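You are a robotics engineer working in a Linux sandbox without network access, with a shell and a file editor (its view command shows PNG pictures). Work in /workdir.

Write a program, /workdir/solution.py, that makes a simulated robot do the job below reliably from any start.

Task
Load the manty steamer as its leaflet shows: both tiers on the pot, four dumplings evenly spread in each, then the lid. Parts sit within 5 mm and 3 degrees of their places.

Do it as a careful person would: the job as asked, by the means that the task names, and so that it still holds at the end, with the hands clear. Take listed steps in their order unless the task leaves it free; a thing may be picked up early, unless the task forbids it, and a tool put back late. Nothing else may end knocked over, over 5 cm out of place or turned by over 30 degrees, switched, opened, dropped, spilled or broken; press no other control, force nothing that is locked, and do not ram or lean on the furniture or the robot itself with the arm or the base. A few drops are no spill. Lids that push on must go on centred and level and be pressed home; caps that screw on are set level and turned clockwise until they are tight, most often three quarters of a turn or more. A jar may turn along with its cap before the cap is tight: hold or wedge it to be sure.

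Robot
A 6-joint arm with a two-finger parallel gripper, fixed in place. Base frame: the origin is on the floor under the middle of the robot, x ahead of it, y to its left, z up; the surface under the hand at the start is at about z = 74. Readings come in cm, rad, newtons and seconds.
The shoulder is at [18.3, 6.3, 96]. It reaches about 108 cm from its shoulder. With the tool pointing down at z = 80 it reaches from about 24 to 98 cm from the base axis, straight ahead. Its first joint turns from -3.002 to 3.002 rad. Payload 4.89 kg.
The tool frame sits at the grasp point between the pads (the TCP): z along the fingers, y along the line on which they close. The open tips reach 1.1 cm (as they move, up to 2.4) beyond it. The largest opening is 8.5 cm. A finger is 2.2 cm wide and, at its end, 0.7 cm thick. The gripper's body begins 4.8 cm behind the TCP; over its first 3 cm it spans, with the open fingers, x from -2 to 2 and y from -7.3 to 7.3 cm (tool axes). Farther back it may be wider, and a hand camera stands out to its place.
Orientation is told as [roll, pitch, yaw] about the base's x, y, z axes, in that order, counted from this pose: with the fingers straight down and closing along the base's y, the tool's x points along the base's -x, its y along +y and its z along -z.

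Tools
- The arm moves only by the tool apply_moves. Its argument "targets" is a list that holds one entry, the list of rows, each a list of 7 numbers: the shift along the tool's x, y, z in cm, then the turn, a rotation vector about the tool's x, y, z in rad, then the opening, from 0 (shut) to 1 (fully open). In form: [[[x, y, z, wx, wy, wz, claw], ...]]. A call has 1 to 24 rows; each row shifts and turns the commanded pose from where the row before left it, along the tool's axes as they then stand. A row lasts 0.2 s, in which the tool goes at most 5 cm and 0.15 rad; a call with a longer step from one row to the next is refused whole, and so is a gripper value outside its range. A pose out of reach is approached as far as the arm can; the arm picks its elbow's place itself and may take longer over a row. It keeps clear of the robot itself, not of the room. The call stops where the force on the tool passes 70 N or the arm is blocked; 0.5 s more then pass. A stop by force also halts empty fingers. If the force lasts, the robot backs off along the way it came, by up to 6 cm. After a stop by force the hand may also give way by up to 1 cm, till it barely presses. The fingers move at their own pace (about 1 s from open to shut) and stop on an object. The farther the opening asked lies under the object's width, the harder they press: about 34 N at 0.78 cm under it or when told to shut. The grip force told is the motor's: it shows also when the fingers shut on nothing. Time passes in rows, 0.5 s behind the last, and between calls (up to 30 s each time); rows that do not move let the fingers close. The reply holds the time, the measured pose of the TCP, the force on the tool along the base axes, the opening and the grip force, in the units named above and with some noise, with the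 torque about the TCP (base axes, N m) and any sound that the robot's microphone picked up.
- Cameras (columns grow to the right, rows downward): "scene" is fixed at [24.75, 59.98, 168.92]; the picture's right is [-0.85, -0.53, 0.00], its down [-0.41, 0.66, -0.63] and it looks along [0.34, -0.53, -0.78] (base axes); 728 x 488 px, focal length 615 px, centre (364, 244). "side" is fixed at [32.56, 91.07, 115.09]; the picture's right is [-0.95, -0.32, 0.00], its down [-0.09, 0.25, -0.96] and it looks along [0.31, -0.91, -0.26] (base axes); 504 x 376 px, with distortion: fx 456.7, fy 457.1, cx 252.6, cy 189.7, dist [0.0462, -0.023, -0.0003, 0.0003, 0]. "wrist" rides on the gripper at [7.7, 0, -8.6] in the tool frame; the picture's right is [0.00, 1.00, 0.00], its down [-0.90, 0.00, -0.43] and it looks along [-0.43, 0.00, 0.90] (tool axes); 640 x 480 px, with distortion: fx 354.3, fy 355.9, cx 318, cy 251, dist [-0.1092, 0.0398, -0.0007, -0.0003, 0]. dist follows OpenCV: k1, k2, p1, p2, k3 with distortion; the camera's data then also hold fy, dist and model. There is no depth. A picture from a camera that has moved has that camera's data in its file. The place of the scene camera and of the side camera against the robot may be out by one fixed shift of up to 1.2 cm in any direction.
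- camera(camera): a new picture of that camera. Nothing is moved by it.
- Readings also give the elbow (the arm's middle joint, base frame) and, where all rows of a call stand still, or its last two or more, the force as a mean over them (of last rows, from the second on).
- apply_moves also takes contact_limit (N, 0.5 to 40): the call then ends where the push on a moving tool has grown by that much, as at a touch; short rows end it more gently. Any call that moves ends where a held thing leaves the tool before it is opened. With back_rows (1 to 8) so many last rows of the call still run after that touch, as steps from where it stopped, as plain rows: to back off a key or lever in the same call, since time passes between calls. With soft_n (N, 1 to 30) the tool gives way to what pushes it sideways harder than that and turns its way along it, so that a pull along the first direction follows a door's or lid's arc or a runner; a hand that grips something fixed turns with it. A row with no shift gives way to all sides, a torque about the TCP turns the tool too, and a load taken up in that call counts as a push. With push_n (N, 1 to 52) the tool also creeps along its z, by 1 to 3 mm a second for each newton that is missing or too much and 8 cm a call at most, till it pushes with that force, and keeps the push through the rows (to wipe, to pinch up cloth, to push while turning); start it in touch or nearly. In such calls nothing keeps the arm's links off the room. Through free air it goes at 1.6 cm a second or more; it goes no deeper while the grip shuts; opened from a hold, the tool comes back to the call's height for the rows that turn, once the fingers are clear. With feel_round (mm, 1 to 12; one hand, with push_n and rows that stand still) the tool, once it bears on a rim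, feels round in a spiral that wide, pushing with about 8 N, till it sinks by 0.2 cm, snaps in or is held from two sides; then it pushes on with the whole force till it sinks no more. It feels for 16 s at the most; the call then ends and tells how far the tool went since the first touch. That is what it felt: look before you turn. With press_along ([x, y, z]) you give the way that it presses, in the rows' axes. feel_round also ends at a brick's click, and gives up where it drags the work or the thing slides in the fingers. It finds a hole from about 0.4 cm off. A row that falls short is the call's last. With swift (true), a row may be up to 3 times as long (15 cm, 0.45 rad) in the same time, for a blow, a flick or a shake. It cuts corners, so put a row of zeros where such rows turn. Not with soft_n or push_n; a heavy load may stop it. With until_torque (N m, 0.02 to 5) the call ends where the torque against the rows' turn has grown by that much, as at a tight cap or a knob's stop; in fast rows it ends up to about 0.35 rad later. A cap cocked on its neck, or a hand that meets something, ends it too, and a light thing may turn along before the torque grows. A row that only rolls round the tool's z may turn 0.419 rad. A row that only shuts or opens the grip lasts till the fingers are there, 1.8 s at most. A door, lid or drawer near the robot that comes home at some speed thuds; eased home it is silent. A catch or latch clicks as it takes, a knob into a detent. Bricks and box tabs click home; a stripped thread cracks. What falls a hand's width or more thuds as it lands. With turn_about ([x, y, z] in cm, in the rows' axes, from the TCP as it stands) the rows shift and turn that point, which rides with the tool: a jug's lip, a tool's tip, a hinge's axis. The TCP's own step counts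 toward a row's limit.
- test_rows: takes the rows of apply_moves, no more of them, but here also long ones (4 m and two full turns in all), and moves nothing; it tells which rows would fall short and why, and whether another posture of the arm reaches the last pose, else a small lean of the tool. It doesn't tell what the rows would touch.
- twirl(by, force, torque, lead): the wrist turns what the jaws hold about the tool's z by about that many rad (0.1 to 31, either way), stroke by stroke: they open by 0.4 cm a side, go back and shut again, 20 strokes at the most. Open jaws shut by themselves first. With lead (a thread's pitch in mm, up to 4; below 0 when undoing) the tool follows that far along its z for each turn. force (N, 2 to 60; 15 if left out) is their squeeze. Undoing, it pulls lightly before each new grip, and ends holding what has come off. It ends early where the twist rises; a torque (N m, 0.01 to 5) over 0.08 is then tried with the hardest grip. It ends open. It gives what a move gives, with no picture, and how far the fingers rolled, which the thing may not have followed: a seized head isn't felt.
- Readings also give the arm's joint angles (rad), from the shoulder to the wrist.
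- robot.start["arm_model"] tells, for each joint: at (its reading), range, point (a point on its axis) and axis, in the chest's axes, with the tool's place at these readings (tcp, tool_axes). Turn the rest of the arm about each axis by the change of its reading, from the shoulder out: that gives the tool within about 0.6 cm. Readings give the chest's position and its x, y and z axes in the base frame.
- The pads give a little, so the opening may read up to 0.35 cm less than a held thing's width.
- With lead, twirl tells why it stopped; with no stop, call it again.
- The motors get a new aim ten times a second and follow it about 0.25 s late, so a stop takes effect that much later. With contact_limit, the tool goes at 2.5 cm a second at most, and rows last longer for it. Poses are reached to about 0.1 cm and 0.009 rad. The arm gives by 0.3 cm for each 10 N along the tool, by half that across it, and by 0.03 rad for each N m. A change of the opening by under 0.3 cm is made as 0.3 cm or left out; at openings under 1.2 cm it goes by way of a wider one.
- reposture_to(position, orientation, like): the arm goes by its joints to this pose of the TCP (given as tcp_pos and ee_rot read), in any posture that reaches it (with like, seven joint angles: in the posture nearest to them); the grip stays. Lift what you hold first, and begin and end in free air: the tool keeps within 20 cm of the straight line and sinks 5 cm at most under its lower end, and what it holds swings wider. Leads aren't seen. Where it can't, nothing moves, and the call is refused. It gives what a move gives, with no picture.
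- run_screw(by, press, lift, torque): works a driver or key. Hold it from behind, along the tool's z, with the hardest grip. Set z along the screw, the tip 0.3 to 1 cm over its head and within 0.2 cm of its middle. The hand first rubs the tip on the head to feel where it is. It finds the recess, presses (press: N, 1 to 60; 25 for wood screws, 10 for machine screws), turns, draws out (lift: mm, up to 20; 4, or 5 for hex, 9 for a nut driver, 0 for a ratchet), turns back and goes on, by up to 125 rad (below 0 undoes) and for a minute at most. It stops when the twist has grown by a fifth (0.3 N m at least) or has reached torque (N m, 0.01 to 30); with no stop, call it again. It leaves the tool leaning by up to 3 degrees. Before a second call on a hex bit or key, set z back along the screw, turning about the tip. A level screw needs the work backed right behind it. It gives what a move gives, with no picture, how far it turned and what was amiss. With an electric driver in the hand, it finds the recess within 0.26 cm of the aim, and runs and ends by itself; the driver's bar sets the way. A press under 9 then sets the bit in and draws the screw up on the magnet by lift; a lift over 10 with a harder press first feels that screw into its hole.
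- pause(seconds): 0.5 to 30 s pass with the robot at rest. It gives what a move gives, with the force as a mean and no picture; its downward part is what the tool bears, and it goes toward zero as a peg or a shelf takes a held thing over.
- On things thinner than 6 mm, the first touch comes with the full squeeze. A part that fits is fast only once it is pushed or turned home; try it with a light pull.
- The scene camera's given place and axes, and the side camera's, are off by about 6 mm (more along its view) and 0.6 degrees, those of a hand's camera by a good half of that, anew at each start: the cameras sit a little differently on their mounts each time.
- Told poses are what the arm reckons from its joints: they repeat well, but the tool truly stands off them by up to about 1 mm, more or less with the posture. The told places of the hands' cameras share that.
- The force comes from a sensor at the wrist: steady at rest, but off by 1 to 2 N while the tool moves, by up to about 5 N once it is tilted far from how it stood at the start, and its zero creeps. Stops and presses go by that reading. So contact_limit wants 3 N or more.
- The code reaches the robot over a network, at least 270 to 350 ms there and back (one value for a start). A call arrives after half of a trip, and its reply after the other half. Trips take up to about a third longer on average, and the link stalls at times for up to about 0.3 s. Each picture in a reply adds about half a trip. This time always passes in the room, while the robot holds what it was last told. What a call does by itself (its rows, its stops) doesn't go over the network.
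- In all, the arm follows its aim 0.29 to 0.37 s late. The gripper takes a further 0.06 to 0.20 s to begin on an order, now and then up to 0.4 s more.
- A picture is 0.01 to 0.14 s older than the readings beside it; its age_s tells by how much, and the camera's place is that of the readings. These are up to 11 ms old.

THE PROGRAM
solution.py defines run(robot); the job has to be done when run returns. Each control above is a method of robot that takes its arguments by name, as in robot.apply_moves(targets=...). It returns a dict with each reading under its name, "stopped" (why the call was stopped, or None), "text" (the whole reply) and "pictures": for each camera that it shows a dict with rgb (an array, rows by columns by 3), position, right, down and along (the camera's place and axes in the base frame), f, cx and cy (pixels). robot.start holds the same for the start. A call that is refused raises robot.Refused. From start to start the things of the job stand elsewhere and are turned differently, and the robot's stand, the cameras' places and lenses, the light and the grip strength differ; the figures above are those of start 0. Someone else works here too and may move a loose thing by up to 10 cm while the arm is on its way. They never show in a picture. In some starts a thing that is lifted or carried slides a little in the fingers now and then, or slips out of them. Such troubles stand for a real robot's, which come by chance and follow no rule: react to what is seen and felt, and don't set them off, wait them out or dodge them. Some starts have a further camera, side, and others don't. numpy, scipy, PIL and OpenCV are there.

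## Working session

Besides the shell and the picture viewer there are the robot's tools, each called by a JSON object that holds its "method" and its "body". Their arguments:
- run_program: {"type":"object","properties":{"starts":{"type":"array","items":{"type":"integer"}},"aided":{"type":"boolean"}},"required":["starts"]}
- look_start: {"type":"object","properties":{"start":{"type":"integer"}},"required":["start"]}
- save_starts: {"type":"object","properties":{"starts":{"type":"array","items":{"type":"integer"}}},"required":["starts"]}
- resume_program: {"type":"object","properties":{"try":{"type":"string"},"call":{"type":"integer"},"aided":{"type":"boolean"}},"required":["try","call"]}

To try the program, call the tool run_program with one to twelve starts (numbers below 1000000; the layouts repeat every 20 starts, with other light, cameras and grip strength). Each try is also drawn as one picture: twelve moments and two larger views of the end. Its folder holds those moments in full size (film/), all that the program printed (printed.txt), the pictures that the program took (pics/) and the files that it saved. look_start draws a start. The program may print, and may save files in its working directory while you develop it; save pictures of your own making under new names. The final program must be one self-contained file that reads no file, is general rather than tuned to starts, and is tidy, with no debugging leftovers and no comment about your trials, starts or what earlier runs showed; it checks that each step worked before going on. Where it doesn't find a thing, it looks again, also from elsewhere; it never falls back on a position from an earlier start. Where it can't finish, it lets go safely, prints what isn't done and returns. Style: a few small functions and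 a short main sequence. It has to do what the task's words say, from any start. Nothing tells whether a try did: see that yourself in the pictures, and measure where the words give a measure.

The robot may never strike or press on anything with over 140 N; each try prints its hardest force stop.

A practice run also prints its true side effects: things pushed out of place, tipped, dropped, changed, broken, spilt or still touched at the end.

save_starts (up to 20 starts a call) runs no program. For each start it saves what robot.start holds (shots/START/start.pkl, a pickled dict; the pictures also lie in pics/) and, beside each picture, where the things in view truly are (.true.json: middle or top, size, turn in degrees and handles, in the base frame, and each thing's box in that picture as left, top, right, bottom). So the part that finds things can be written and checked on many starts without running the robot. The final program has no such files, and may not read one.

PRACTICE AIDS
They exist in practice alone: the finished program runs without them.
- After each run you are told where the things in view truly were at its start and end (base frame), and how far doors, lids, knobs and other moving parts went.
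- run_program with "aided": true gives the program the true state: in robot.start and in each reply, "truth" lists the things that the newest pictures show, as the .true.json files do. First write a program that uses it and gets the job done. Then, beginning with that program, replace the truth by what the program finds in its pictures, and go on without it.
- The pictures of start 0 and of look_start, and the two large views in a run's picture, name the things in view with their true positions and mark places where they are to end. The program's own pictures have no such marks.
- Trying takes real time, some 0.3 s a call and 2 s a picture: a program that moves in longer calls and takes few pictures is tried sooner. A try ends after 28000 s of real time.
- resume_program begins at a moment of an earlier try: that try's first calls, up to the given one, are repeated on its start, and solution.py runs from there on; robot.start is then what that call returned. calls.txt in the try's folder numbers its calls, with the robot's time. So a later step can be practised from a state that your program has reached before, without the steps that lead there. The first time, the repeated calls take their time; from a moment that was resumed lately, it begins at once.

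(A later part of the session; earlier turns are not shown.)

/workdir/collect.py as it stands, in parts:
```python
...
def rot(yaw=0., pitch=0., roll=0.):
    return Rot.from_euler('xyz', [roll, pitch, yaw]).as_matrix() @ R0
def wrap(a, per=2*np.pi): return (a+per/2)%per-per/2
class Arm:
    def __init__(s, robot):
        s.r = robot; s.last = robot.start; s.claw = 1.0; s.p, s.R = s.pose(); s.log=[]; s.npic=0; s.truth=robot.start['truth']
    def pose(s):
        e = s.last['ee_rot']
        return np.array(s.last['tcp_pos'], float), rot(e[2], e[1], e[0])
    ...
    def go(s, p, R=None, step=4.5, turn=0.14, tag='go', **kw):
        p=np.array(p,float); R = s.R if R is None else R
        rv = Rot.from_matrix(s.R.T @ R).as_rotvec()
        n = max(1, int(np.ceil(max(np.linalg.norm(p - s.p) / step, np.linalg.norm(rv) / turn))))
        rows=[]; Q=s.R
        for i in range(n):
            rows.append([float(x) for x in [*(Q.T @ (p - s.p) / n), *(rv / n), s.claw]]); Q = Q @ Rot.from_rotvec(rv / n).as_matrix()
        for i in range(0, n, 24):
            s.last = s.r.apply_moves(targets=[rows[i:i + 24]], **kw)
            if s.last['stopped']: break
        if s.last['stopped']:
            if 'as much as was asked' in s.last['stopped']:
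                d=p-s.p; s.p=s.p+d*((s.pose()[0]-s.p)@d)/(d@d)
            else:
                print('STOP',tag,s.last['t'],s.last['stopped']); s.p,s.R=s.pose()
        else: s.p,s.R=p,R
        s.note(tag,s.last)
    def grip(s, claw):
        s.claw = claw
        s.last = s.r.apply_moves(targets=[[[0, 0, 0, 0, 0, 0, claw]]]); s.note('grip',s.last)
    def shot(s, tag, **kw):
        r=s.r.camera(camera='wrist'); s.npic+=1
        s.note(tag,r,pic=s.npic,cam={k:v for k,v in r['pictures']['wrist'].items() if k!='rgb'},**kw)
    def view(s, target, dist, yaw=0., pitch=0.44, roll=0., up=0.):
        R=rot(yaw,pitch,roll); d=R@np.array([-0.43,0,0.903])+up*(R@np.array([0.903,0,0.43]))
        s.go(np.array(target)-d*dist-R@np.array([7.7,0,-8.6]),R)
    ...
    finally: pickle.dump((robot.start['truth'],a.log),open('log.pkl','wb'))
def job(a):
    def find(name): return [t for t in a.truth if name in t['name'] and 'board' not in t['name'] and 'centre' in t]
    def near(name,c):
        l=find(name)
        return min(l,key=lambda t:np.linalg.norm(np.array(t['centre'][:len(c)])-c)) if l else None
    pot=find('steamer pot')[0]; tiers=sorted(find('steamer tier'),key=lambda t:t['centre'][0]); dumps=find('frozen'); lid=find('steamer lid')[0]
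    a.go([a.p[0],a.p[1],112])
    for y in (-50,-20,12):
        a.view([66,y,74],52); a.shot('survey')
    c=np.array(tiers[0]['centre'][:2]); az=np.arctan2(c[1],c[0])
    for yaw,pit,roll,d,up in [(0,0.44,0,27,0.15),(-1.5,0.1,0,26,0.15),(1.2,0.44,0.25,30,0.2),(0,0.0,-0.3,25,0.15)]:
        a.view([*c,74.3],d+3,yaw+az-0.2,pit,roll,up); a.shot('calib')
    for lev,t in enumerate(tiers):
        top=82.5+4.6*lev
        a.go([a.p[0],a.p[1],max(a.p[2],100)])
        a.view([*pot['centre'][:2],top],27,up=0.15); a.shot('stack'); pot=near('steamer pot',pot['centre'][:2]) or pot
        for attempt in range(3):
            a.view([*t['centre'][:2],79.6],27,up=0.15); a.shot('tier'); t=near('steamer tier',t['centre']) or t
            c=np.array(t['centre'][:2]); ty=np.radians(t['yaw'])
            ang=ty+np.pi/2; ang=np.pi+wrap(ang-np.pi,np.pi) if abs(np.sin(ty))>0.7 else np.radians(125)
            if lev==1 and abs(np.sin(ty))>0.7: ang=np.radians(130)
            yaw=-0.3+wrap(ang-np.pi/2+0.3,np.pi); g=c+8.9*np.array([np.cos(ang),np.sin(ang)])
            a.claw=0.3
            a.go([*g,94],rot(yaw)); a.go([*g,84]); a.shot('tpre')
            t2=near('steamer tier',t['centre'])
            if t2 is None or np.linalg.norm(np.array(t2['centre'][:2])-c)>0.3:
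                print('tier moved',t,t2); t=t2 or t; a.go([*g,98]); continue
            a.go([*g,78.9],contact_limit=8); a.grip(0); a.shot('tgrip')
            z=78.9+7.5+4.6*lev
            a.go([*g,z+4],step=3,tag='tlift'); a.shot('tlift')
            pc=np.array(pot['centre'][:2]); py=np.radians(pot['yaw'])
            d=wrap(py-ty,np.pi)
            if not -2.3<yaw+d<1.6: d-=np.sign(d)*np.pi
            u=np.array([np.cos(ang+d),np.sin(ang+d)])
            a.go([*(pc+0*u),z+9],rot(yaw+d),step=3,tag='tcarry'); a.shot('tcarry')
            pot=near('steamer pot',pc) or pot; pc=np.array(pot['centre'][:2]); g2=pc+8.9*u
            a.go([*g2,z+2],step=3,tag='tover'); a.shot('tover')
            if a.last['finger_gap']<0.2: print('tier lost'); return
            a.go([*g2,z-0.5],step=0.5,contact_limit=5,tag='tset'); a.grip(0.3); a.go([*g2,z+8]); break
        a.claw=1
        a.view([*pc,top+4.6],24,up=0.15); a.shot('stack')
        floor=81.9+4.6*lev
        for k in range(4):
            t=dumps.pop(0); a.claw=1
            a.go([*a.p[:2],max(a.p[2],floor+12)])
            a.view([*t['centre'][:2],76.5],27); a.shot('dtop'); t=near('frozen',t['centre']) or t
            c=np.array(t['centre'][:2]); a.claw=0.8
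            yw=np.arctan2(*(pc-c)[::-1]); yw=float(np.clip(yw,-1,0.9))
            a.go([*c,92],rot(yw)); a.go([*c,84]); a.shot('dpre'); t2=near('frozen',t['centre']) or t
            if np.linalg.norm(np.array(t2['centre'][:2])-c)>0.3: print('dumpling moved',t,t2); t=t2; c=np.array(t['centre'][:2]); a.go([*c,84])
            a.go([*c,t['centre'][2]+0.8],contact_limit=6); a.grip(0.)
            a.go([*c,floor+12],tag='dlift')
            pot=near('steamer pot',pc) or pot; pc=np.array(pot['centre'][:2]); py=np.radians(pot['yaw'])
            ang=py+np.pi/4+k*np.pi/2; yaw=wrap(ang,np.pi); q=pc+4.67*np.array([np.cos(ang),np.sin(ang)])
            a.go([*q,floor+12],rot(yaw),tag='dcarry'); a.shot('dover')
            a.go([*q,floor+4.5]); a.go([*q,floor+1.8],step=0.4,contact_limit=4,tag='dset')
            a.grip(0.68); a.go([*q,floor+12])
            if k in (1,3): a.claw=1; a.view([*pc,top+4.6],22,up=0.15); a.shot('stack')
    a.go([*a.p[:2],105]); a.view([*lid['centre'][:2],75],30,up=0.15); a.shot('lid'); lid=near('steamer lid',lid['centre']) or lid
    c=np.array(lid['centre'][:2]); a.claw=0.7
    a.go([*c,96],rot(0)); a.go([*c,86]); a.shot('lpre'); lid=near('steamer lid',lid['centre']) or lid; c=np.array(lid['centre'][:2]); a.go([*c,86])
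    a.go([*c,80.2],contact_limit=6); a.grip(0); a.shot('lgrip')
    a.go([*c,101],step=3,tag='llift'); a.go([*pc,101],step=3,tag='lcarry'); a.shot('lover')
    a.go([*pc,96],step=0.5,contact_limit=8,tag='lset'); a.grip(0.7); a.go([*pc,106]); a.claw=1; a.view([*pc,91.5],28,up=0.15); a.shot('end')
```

{"method": "run_program", "body": {"starts": [4], "aided": true}}

```text
start 4: the program ran to its end; ended at 57 s after 38 calls; force stops 0; side effects: none; picture: runs/007_start4/film.png
truly, at the start (base frame, cm): steamer pot middle [53.6, -29.0, 78.2], turned -84.0 degrees; steamer tier middle [42.0, -2.5, 76.8], turned -90.0 degrees; frozen dumpling middle [44.6, -47.4, 76.9], turned 90.0 degrees; frozen dumpling middle [44.6, -54.8, 76.9], turned 137.0 degrees; frozen dumpling middle [45.0, -64.0, 76.9], turned -75.0 degrees; frozen dumpling middle [47.7, -72.6, 76.9], turned 50.0 degrees; steamer tier middle [65.8, -1.7, 76.8], turned -8.0 degrees; frozen dumpling middle [32.0, -42.5, 76.2], turned 1.0 degrees; frozen dumpling middle [33.0, -52.3, 76.9], turned 90.0 degrees; frozen dumpling middle [36.8, -62.2, 76.9], turned 12.0 degrees; frozen dumpling middle [35.6, -71.7, 76.9], turned -132.0 degrees; steamer lid middle [65.4, -56.5, 76.9], turned -23.0 degrees; dumpling board middle [40.7, -58.5, 74.6], turned -90.0 degrees
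truly, at the end (base frame, cm): steamer pot middle [53.6, -29.0, 78.2], turned -84.0 degrees; steamer tier middle [42.0, -2.5, 76.8], turned -90.0 degrees; frozen dumpling middle [44.6, -47.4, 76.9], turned 90.0 degrees; frozen dumpling middle [44.6, -54.8, 76.9], turned 137.0 degrees; frozen dumpling middle [45.0, -64.0, 76.9], turned -75.0 degrees; frozen dumpling middle [47.7, -72.6, 76.9], turned 50.0 degrees; steamer tier middle [65.8, -1.7, 76.8], turned -8.0 degrees; frozen dumpling middle [32.0, -42.5, 76.2], turned 1.0 degrees; frozen dumpling middle [33.0, -52.3, 76.9], turned 90.0 degrees; frozen dumpling middle [36.8, -62.2, 76.9], turned 12.0 degrees; frozen dumpling middle [35.6, -71.7, 76.9], turned -132.0 degrees; steamer lid middle [65.4, -56.5, 76.9], turned -23.0 degrees; steamer leaflet middle [88.8, 9.3, 88.3], turned -93.0 degrees; checked towel middle [46.9, 22.2, 76.0], its own corners [[43.9, 29.1, 74.1], [56.3, 24.2, 74.1], [58.5, 14.7, 74.1], [36.6, 20.2, 74.2]], 22% lying open
ld fall short: row 1 (row 1: the arm would meet the robot's body; short by 2.5 cm and 0.105 rad; no clear posture reaches the last pose from here; it does with the tool turned by [-0.017, 0.262, 0.0] rad about the base axes)", 'would fall short': "row 1 (row 1: the arm would meet the robot's body; short by 2.5 cm and 0.105 rad; no clear posture reaches the last pose from here; it does with the tool turned by [-0.017, 0.262, 0.0] rad about the base axes)", 'pictures': {}}
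[92, -40, 105] {'stopped': None, 'text': 'would fall short: row 1 (row 1: joint 3 at its end (1 is at the shoulder); short by 9.6 cm and 0.0 rad; no clear posture reaches the last pose from here)', 'would fall short': 'row 1 (row 1: joint 3 at its end (1 is at the shoulder); short by 9.6 cm and 0.0 rad; no clear posture reaches the last pose from here)', 'pictures': {}}
far [ 0.059 -0.007  0.084] [-0.003  0.001  0.002]
  down [0.009 0.003 0.054] [-0.001  0.002  0.002]
  corr [ 0.027 -0.003  0.064] [-0.003  0.001  0.002]
  slow [0.047 0.007 0.094] [-0.001  0.002  0.002]
far [-0.022 -0.034  0.054] [0.002 0.001 0.   ]
  down [ 0.028 -0.024  0.124] [ 0.003  0.001 -0.002]
  corr [ 0.045 -0.048  0.114] [ 0.003  0.001 -0.002]
  slow [0.035 0.002 0.124] [ 0.003  0.001 -0.002]
far [-0.028 -0.071  0.126] [-0.001 -0.003  0.002]
  down [-0.038 -0.051  0.126] [0.    0.    0.003]
  corr [ 0.024 -0.062  0.126] [0.    0.    0.003]
  slow [ 0.004 -0.032  0.076] [0.    0.    0.003]
far [ 0.002 -0.037  0.076] [ 0.001  0.004 -0.   ]
  down [ 0.002 -0.027  0.106] [ 0.     0.    -0.002]
  corr [-0.007 -0.045  0.126] [ 0.     0.    -0.002]
  slow [-0.017 -0.045  0.136] [ 0.     0.    -0.002]
far [ 0.019 -0.053  0.155] [-0.005  0.001 -0.004]
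  down [ 0.019 -0.043  0.185] [-0.004  0.001  0.005]
  corr [ 0.028 -0.087  0.135] [-0.004  0.001  0.005]
  slow [-0.012 -0.017  0.175] [-0.004  0.001  0.005]
far [ 0.077 -0.039  0.11 ] [-0.    -0.005  0.001]
  down [ 0.057 -0.009  0.18 ] [ 0.001 -0.002  0.001]
  corr [ 0.024 -0.087  0.12 ] [ 0.001 -0.002  0.001]
  slow [ 0.004 -0.037  0.15 ] [ 0.001 -0.002  0.001]
far [ 0.024 -0.009  0.185] [ 0.002 -0.001  0.003]
  down [ 0.064 -0.069  0.135] [ 0.002 -0.002  0.001]
  corr [ 0.058 -0.028  0.175] [ 0.001 -0.003  0.001]
  slow [ 0.058 -0.048  0.155] [ 0.001 -0.003  0.001]
far [ 0.001 -0.047  0.215] [-0.004  0.003 -0.002]
  down [ 0.031 -0.037  0.175] [-0.004  0.003 -0.002]
  corr [ 0.003 -0.005  0.185] [-0.005  0.001 -0.002]
  slow [ 0.013 -0.005  0.205] [-0.005  0.001 -0.002]
```

```bash
cd /workdir; cat $(ls -d runs/* | tail -1)/printed.txt
```

```text
[60, 0, 100] {'stopped': None, 'text': 'every row is in reach', 'every row is in reach': '', 'pictures': {}}
[69, -50, 115] {'stopped': None, 'text': 'would fall short: row 1 (row 1: joint 3 at its end (1 is at the shoulder); short by 8.8 cm and 0.07 rad; no clear posture reaches the last pose from here)', 'would fall short': 'row 1 (row 1: joint 3 at its end (1 is at the shoulder); short by 8.8 cm and 0.07 rad; no clear posture reaches the last pose from here)', 'pictures': {}}
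[27, 5, 79] {'stopped': None, 'text': "would fall short: row 1 (row 1: the arm would meet the robot's body; short by 5.0 cm and 0.227 rad; another posture of the arm reaches the last pose)", 'would fall short': "row 1 (row 1: the arm would meet the robot's body; short by 5.0 cm and 0.227 rad; another posture of the arm reaches the last pose)", 'pictures': {}}
[30, 5, 79] {'stopped': None, 'text': "would fall short: row 1 (row 1: the arm would meet the robot's body; short by 2.5 cm and 0.105 rad; no clear posture reaches the last pose from here; it does with the tool turned by [-0.017, 0.262, 0.0] rad about the base axes)", 'would fall short': "row 1 (row 1: the arm would meet the robot's body; short by 2.5 cm and 0.105 rad; no clear posture reaches the last pose from here; it does with the tool turned by [-0.017, 0.262, 0.0] rad about the base axes)", 'pictures': {}}
[92, -40, 105] {'stopped': None, 'text': 'would fall short: row 1 (row 1: joint 3 at its end (1 is at the shoulder); short by 9.6 cm and 0.0 rad; no clear posture reaches the last pose from here)', 'would fall short': 'row 1 (row 1: joint 3 at its end (1 is at the shoulder); short by 9.6 cm and 0.0 rad; no clear posture reaches the last pose from here)', 'pictures': {}}
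far [ 0.059 -0.007  0.084] [-0.003  0.001  0.002]
  down [0.009 0.003 0.054] [-0.001  0.002  0.002]
  corr [ 0.027 -0.003  0.064] [-0.003  0.001  0.002]
  slow [0.047 0.007 0.094] [-0.001  0.002  0.002]
far [-0.022 -0.034  0.054] [0.002 0.001 0.   ]
  down [ 0.028 -0.024  0.124] [ 0.003  0.001 -0.002]
  corr [ 0.045 -0.048  0.114] [ 0.003  0.001 -0.002]
  slow [0.035 0.002 0.124] [ 0.003  0.001 -0.002]
far [-0.028 -0.071  0.126] [-0.001 -0.003  0.002]
  down [-0.038 -0.051  0.126] [0.    0.    0.003]
  corr [ 0.024 -0.062  0.126] [0.    0.    0.003]
  slow [ 0.004 -0.032  0.076] [0.    0.    0.003]
far [ 0.002 -0.037  0.076] [ 0.001  0.004 -0.   ]
  down [ 0.002 -0.027  0.106] [ 0.     0.    -0.002]
  corr [-0.007 -0.045  0.126] [ 0.     0.    -0.002]
  slow [-0.017 -0.045  0.136] [ 0.     0.    -0.002]
far [ 0.019 -0.053  0.155] [-0.005  0.001 -0.004]
  down [ 0.019 -0.043  0.185] [-0.004  0.001  0.005]
  corr [ 0.028 -0.087  0.135] [-0.004  0.001  0.005]
  slow [-0.012 -0.017  0.175] [-0.004  0.001  0.005]
far [ 0.077 -0.039  0.11 ] [-0.    -0.005  0.001]
  down [ 0.057 -0.009  0.18 ] [ 0.001 -0.002  0.001]
  corr [ 0.024 -0.087  0.12 ] [ 0.001 -0.002  0.001]
  slow [ 0.004 -0.037  0.15 ] [ 0.001 -0.002  0.001]
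far [ 0.024 -0.009  0.185] [ 0.002 -0.001  0.003]
  down [ 0.064 -0.069  0.135] [ 0.002 -0.002  0.001]
  corr [ 0.058 -0.028  0.175] [ 0.001 -0.003  0.001]
  slow [ 0.058 -0.048  0.155] [ 0.001 -0.003  0.001]
far [ 0.001 -0.047  0.215] [-0.004  0.003 -0.002]
  down [ 0.031 -0.037  0.175] [-0.004  0.003 -0.002]
  corr [ 0.003 -0.005  0.185] [-0.005  0.001 -0.002]
  slow [ 0.013 -0.005  0.205] [-0.005  0.001 -0.002]
```

```bash
cd /workdir; python3 - <<'EOF'
s=open('collect.py').read()
s=s.replace("""        else: s.p,s.R=p,R
""","""        else:
            mp,mR=s.pose(); e=Rot.from_matrix(mR@R.T).as_rotvec()
            if 'out of reach' in s.last['text'] or np.linalg.norm(mp-p)>0.6: print('SHORT',tag,p,mp); s.p,s.R=mp,mR
            else: s.p,s.R=p+0.4*(mp-p),Rot.from_rotvec(0.3*e).as_matrix()@R
        s.goal=R
""").replace("R = s.R if R is None else R","R = s.goal if R is None else R").replace("s.log=[];","s.log=[]; s.goal=rot();")
s=s[:s.index('def job(a)')]+'''
def job(a):
    def find(name): return [t for t in a.truth if name in t['name'] and 'board' not in t['name'] and 'centre' in t]
    def near(name,c):
        l=[t for t in find(name) if np.linalg.norm(np.array(t['centre'][:len(c)])-c)<11]
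        return min(l,key=lambda t:np.linalg.norm(np.array(t['centre'][:len(c)])-c)) if l else None
    def hover(c,z,tag,yaw=0.,fw=1.5):
        a.go([*a.p[:2],max(a.p[2],safe)]); a.go([c[0]+fw*np.cos(yaw),c[1]+fw*np.sin(yaw),max(z,safe)],rot(yaw))
        if z<safe: a.go([*a.p[:2],z])
        a.shot(tag)
    safe=90
    pot=find('steamer pot')[0]; tiers=sorted(find('steamer tier'),key=lambda t:t['centre'][0]); dumps=find('frozen'); lid=find('steamer lid')[0]
    a.go([a.p[0],a.p[1],112])
    for y in (-48,-18,12):
        a.go([48,y,118],rot(0)); a.shot('survey')
    c=np.array(tiers[0]['centre'][:2]); az=np.arctan2(c[1],c[0])
    for yaw,pit,roll,d,up in [(0,0.4,0,27,0.15),(-1.4,0.1,0,26,0.15),(1.2,0.3,0.25,30,0.2),(0,0.2,-0.35,25,0.15)]:
        a.view([*c,74.3],d+3,yaw+az-0.2,pit,roll,up); a.shot('calib')
    for lev,t in enumerate(tiers):
        top=82.5+4.6*lev; safe=top+8
        hover(pot['centre'],top+19,'stack'); pot=near('steamer pot',pot['centre'][:2]) or pot
        for attempt in range(3):
            hover(t['centre'],79.6+19,'tier'); t=near('steamer tier',t['centre']) or t
            c=np.array(t['centre'][:2]); ty=np.radians(t['yaw'])
            ang=np.radians(130 if lev==1 else 50 if c[0]<45 else 135)
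            yaw=-0.3+wrap(ang-np.pi/2+0.3,np.pi); g=c+8.9*np.array([np.cos(ang),np.sin(ang)])
            a.claw=0.3
            a.go([*g,94],rot(yaw)); a.go([*g,84]); a.shot('tpre')
            t2=near('steamer tier',t['centre'])
            if t2 is None or np.linalg.norm(np.array(t2['centre'][:2])-c)>0.3:
                print('tier moved',t,t2); t=t2 or t; a.go([*g,98]); a.claw=1; continue
            a.go([*g,78.9],contact_limit=8); a.grip(0); a.shot('tgrip')
            z=78.9+7.5+4.6*lev
            a.go([*g,z+4],step=3,tag='tlift'); a.shot('tlift')
            pc=np.array(pot['centre'][:2]); py=np.radians(pot['yaw'])
            d=wrap(py-ty,np.pi)
            if not -2.3<yaw+d<1.6: d-=np.sign(d)*np.pi
            u=np.array([np.cos(ang+d),np.sin(ang+d)])
            a.go([*(pc-7*u),z+10],rot(yaw+d),step=3,tag='tcarry'); a.shot('tcarry')
            pot=near('steamer pot',pc) or pot; pc=np.array(pot['centre'][:2]); g2=pc+8.9*u
            a.go([*g2,z+3],step=3,tag='tover'); a.shot('tover')
            if a.last['finger_gap']<0.2: print('tier lost'); hover(pc,115,'lost'); return
            a.go([*g2,z-0.5],step=0.5,contact_limit=5,tag='tset'); a.grip(0.3); a.go([*g2,z+8]); break
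        a.claw=1; safe=top+4.6+6
        hover(pc,top+4.6+18,'stack')
        floor=81.9+4.6*lev
        for k in range(4):
            t=dumps.pop(0); a.claw=1
            hover(t['centre'],safe,'dtop',fw=4); t=near('frozen',t['centre']) or t
            c=np.array(t['centre'][:2]); a.claw=0.8
            yw=np.arctan2(*(pc-c)[::-1]); yw=float(np.clip(yw,-1,0.9))
            a.go([*c,safe],rot(yw)); a.go([*c,84]); a.shot('dpre'); t2=near('frozen',t['centre']) or t
            if np.linalg.norm(np.array(t2['centre'][:2])-c)>0.3: print('dumpling moved',t,t2); t=t2; c=np.array(t['centre'][:2]); a.go([*c,84])
            a.go([*c,t['centre'][2]+0.8],contact_limit=6); a.grip(0.)
            a.go([*c,floor+12],tag='dlift')
            pot=near('steamer pot',pc) or pot; pc=np.array(pot['centre'][:2]); py=np.radians(pot['yaw'])
            ang=py+np.pi/4+k*np.pi/2; yaw=wrap(ang,np.pi); q=pc+4.67*np.array([np.cos(ang),np.sin(ang)])
            a.go([*q,floor+12],rot(yaw),tag='dcarry'); a.shot('dover')
            if a.last['finger_gap']<2: print('dumpling lost'); a.claw=1; hover((q+c)/2,115,'lost'); continue
            a.go([*q,floor+4.5]); a.go([*q,floor+1.8],step=0.4,contact_limit=4,tag='dset')
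            a.grip(0.68); a.go([*q,floor+12])
            if k in (1,3): a.claw=1; hover(pc,top+4.6+15,'stack')
    hover(lid['centre'],96,'lid',fw=0); lid=near('steamer lid',lid['centre']) or lid
    c=np.array(lid['centre'][:2]); a.claw=0.7
    a.go([*c,86]); a.shot('lpre'); lid=near('steamer lid',lid['centre']) or lid; c=np.array(lid['centre'][:2]); a.go([*c,86])
    a.go([*c,80.2],contact_limit=6); a.grip(0); a.shot('lgrip')
    a.go([*c,101],step=3,tag='llift'); a.go([*pc,101],step=3,tag='lcarry'); a.shot('lover')
    a.go([*pc,96],step=0.5,contact_limit=8,tag='lset'); a.grip(0.7); a.go([*pc,106]); a.claw=1; hover(pc,112,'end')
'''
open('collect.py','w').write(s); open('solution.py','w').write(s)
EOF
```

```text
(no output)
```

{"method": "run_program", "body": {"starts": [1], "aided": true}}

```text
start 1: the program ran to its end; ended at 384 s after 215 calls; force stops 0; side effects: none; picture: runs/008_start1/film.png
truly, at the start (base frame, cm): steamer pot middle [55.5, -24.7, 78.2], turned -87.0 degrees; steamer tier middle [35.8, 7.6, 76.8], turned -92.0 degrees; frozen dumpling middle [38.9, -34.4, 76.9], turned -133.0 degrees; frozen dumpling middle [39.9, -43.8, 76.9], turned 96.0 degrees; frozen dumpling middle [39.6, -52.2, 76.9], turned -176.0 degrees; frozen dumpling middle [40.6, -65.3, 76.2], turned -143.0 degrees; steamer tier middle [56.8, 9.4, 76.8], turned -93.0 degrees; frozen dumpling middle [29.5, -35.2, 76.9], turned 14.0 degrees; frozen dumpling middle [31.5, -43.1, 76.9], turned 139.0 degrees; frozen dumpling middle [31.8, -52.2, 76.9], turned 12.0 degrees; frozen dumpling middle [26.0, -62.8, 76.2], turned 29.0 degrees; steamer lid middle [57.8, -51.0, 76.9], turned 159.0 degrees; dumpling board middle [35.7, -48.5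, 74.6], turned -90.0 degrees
truly, at the end (base frame, cm): steamer pot middle [55.5, -24.7, 78.2], turned -87.0 degrees; steamer tier middle [55.4, -24.7, 84.3], turned -87.0 degrees; frozen dumpling middle [59.0, -27.9, 83.6], turned 155.0 degrees; frozen dumpling middle [58.6, -21.3, 83.6], turned 93.0 degrees; frozen dumpling middle [52.0, -21.6, 83.6], turned 91.0 degrees; frozen dumpling middle [52.9, -27.5, 83.6], turned -150.0 degrees; steamer tier middle [55.6, -24.7, 88.9], turned -87.0 degrees; frozen dumpling middle [59.0, -27.8, 88.2], turned -51.0 degrees; frozen dumpling middle [58.6, -21.3, 88.2], turned 150.0 degrees; frozen dumpling middle [52.0, -21.6, 88.2], turned -80.0 degrees; frozen dumpling middle [53.0, -28.0, 88.2], turned 18.0 degrees; steamer lid middle [55.5, -24.7, 93.6], turned 159.0 degrees; bun box leaflet middle [86.4, -36.0, 88.3], turned -90.0 degrees
truly, parts that move: pink bun box right front ear turns from 90 (shut) to 0 (open) degrees: -0 at the start, -0 to -0 on the way, -0 at the end; pink bun box front wall turns from 90 (shut) to 0 (open) degrees: 0 at the start, 0 to 0 on the way, 0 at the end; light switch rocker turns from -7 (shut) to 7 (open) degrees: 7 at the start, 7 to 7 on the way, 7 at the end
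dumpling moved {'name': 'frozen dumpling', 'centre': [32.1, -52.6, 76.9], 'size': [4.6, 4.6, 3.4], 'yaw': 13.0, 'tilt': 0, 'foot_top_z': [75.2, 78.6]} {'name': 'frozen dumpling', 'centre': [34.6, -58.0, 76.9], 'size': [4.6, 4.6, 3.4], 'yaw': 13.0, 'tilt': 0, 'foot_top_z': [75.2, 78.6]}
```

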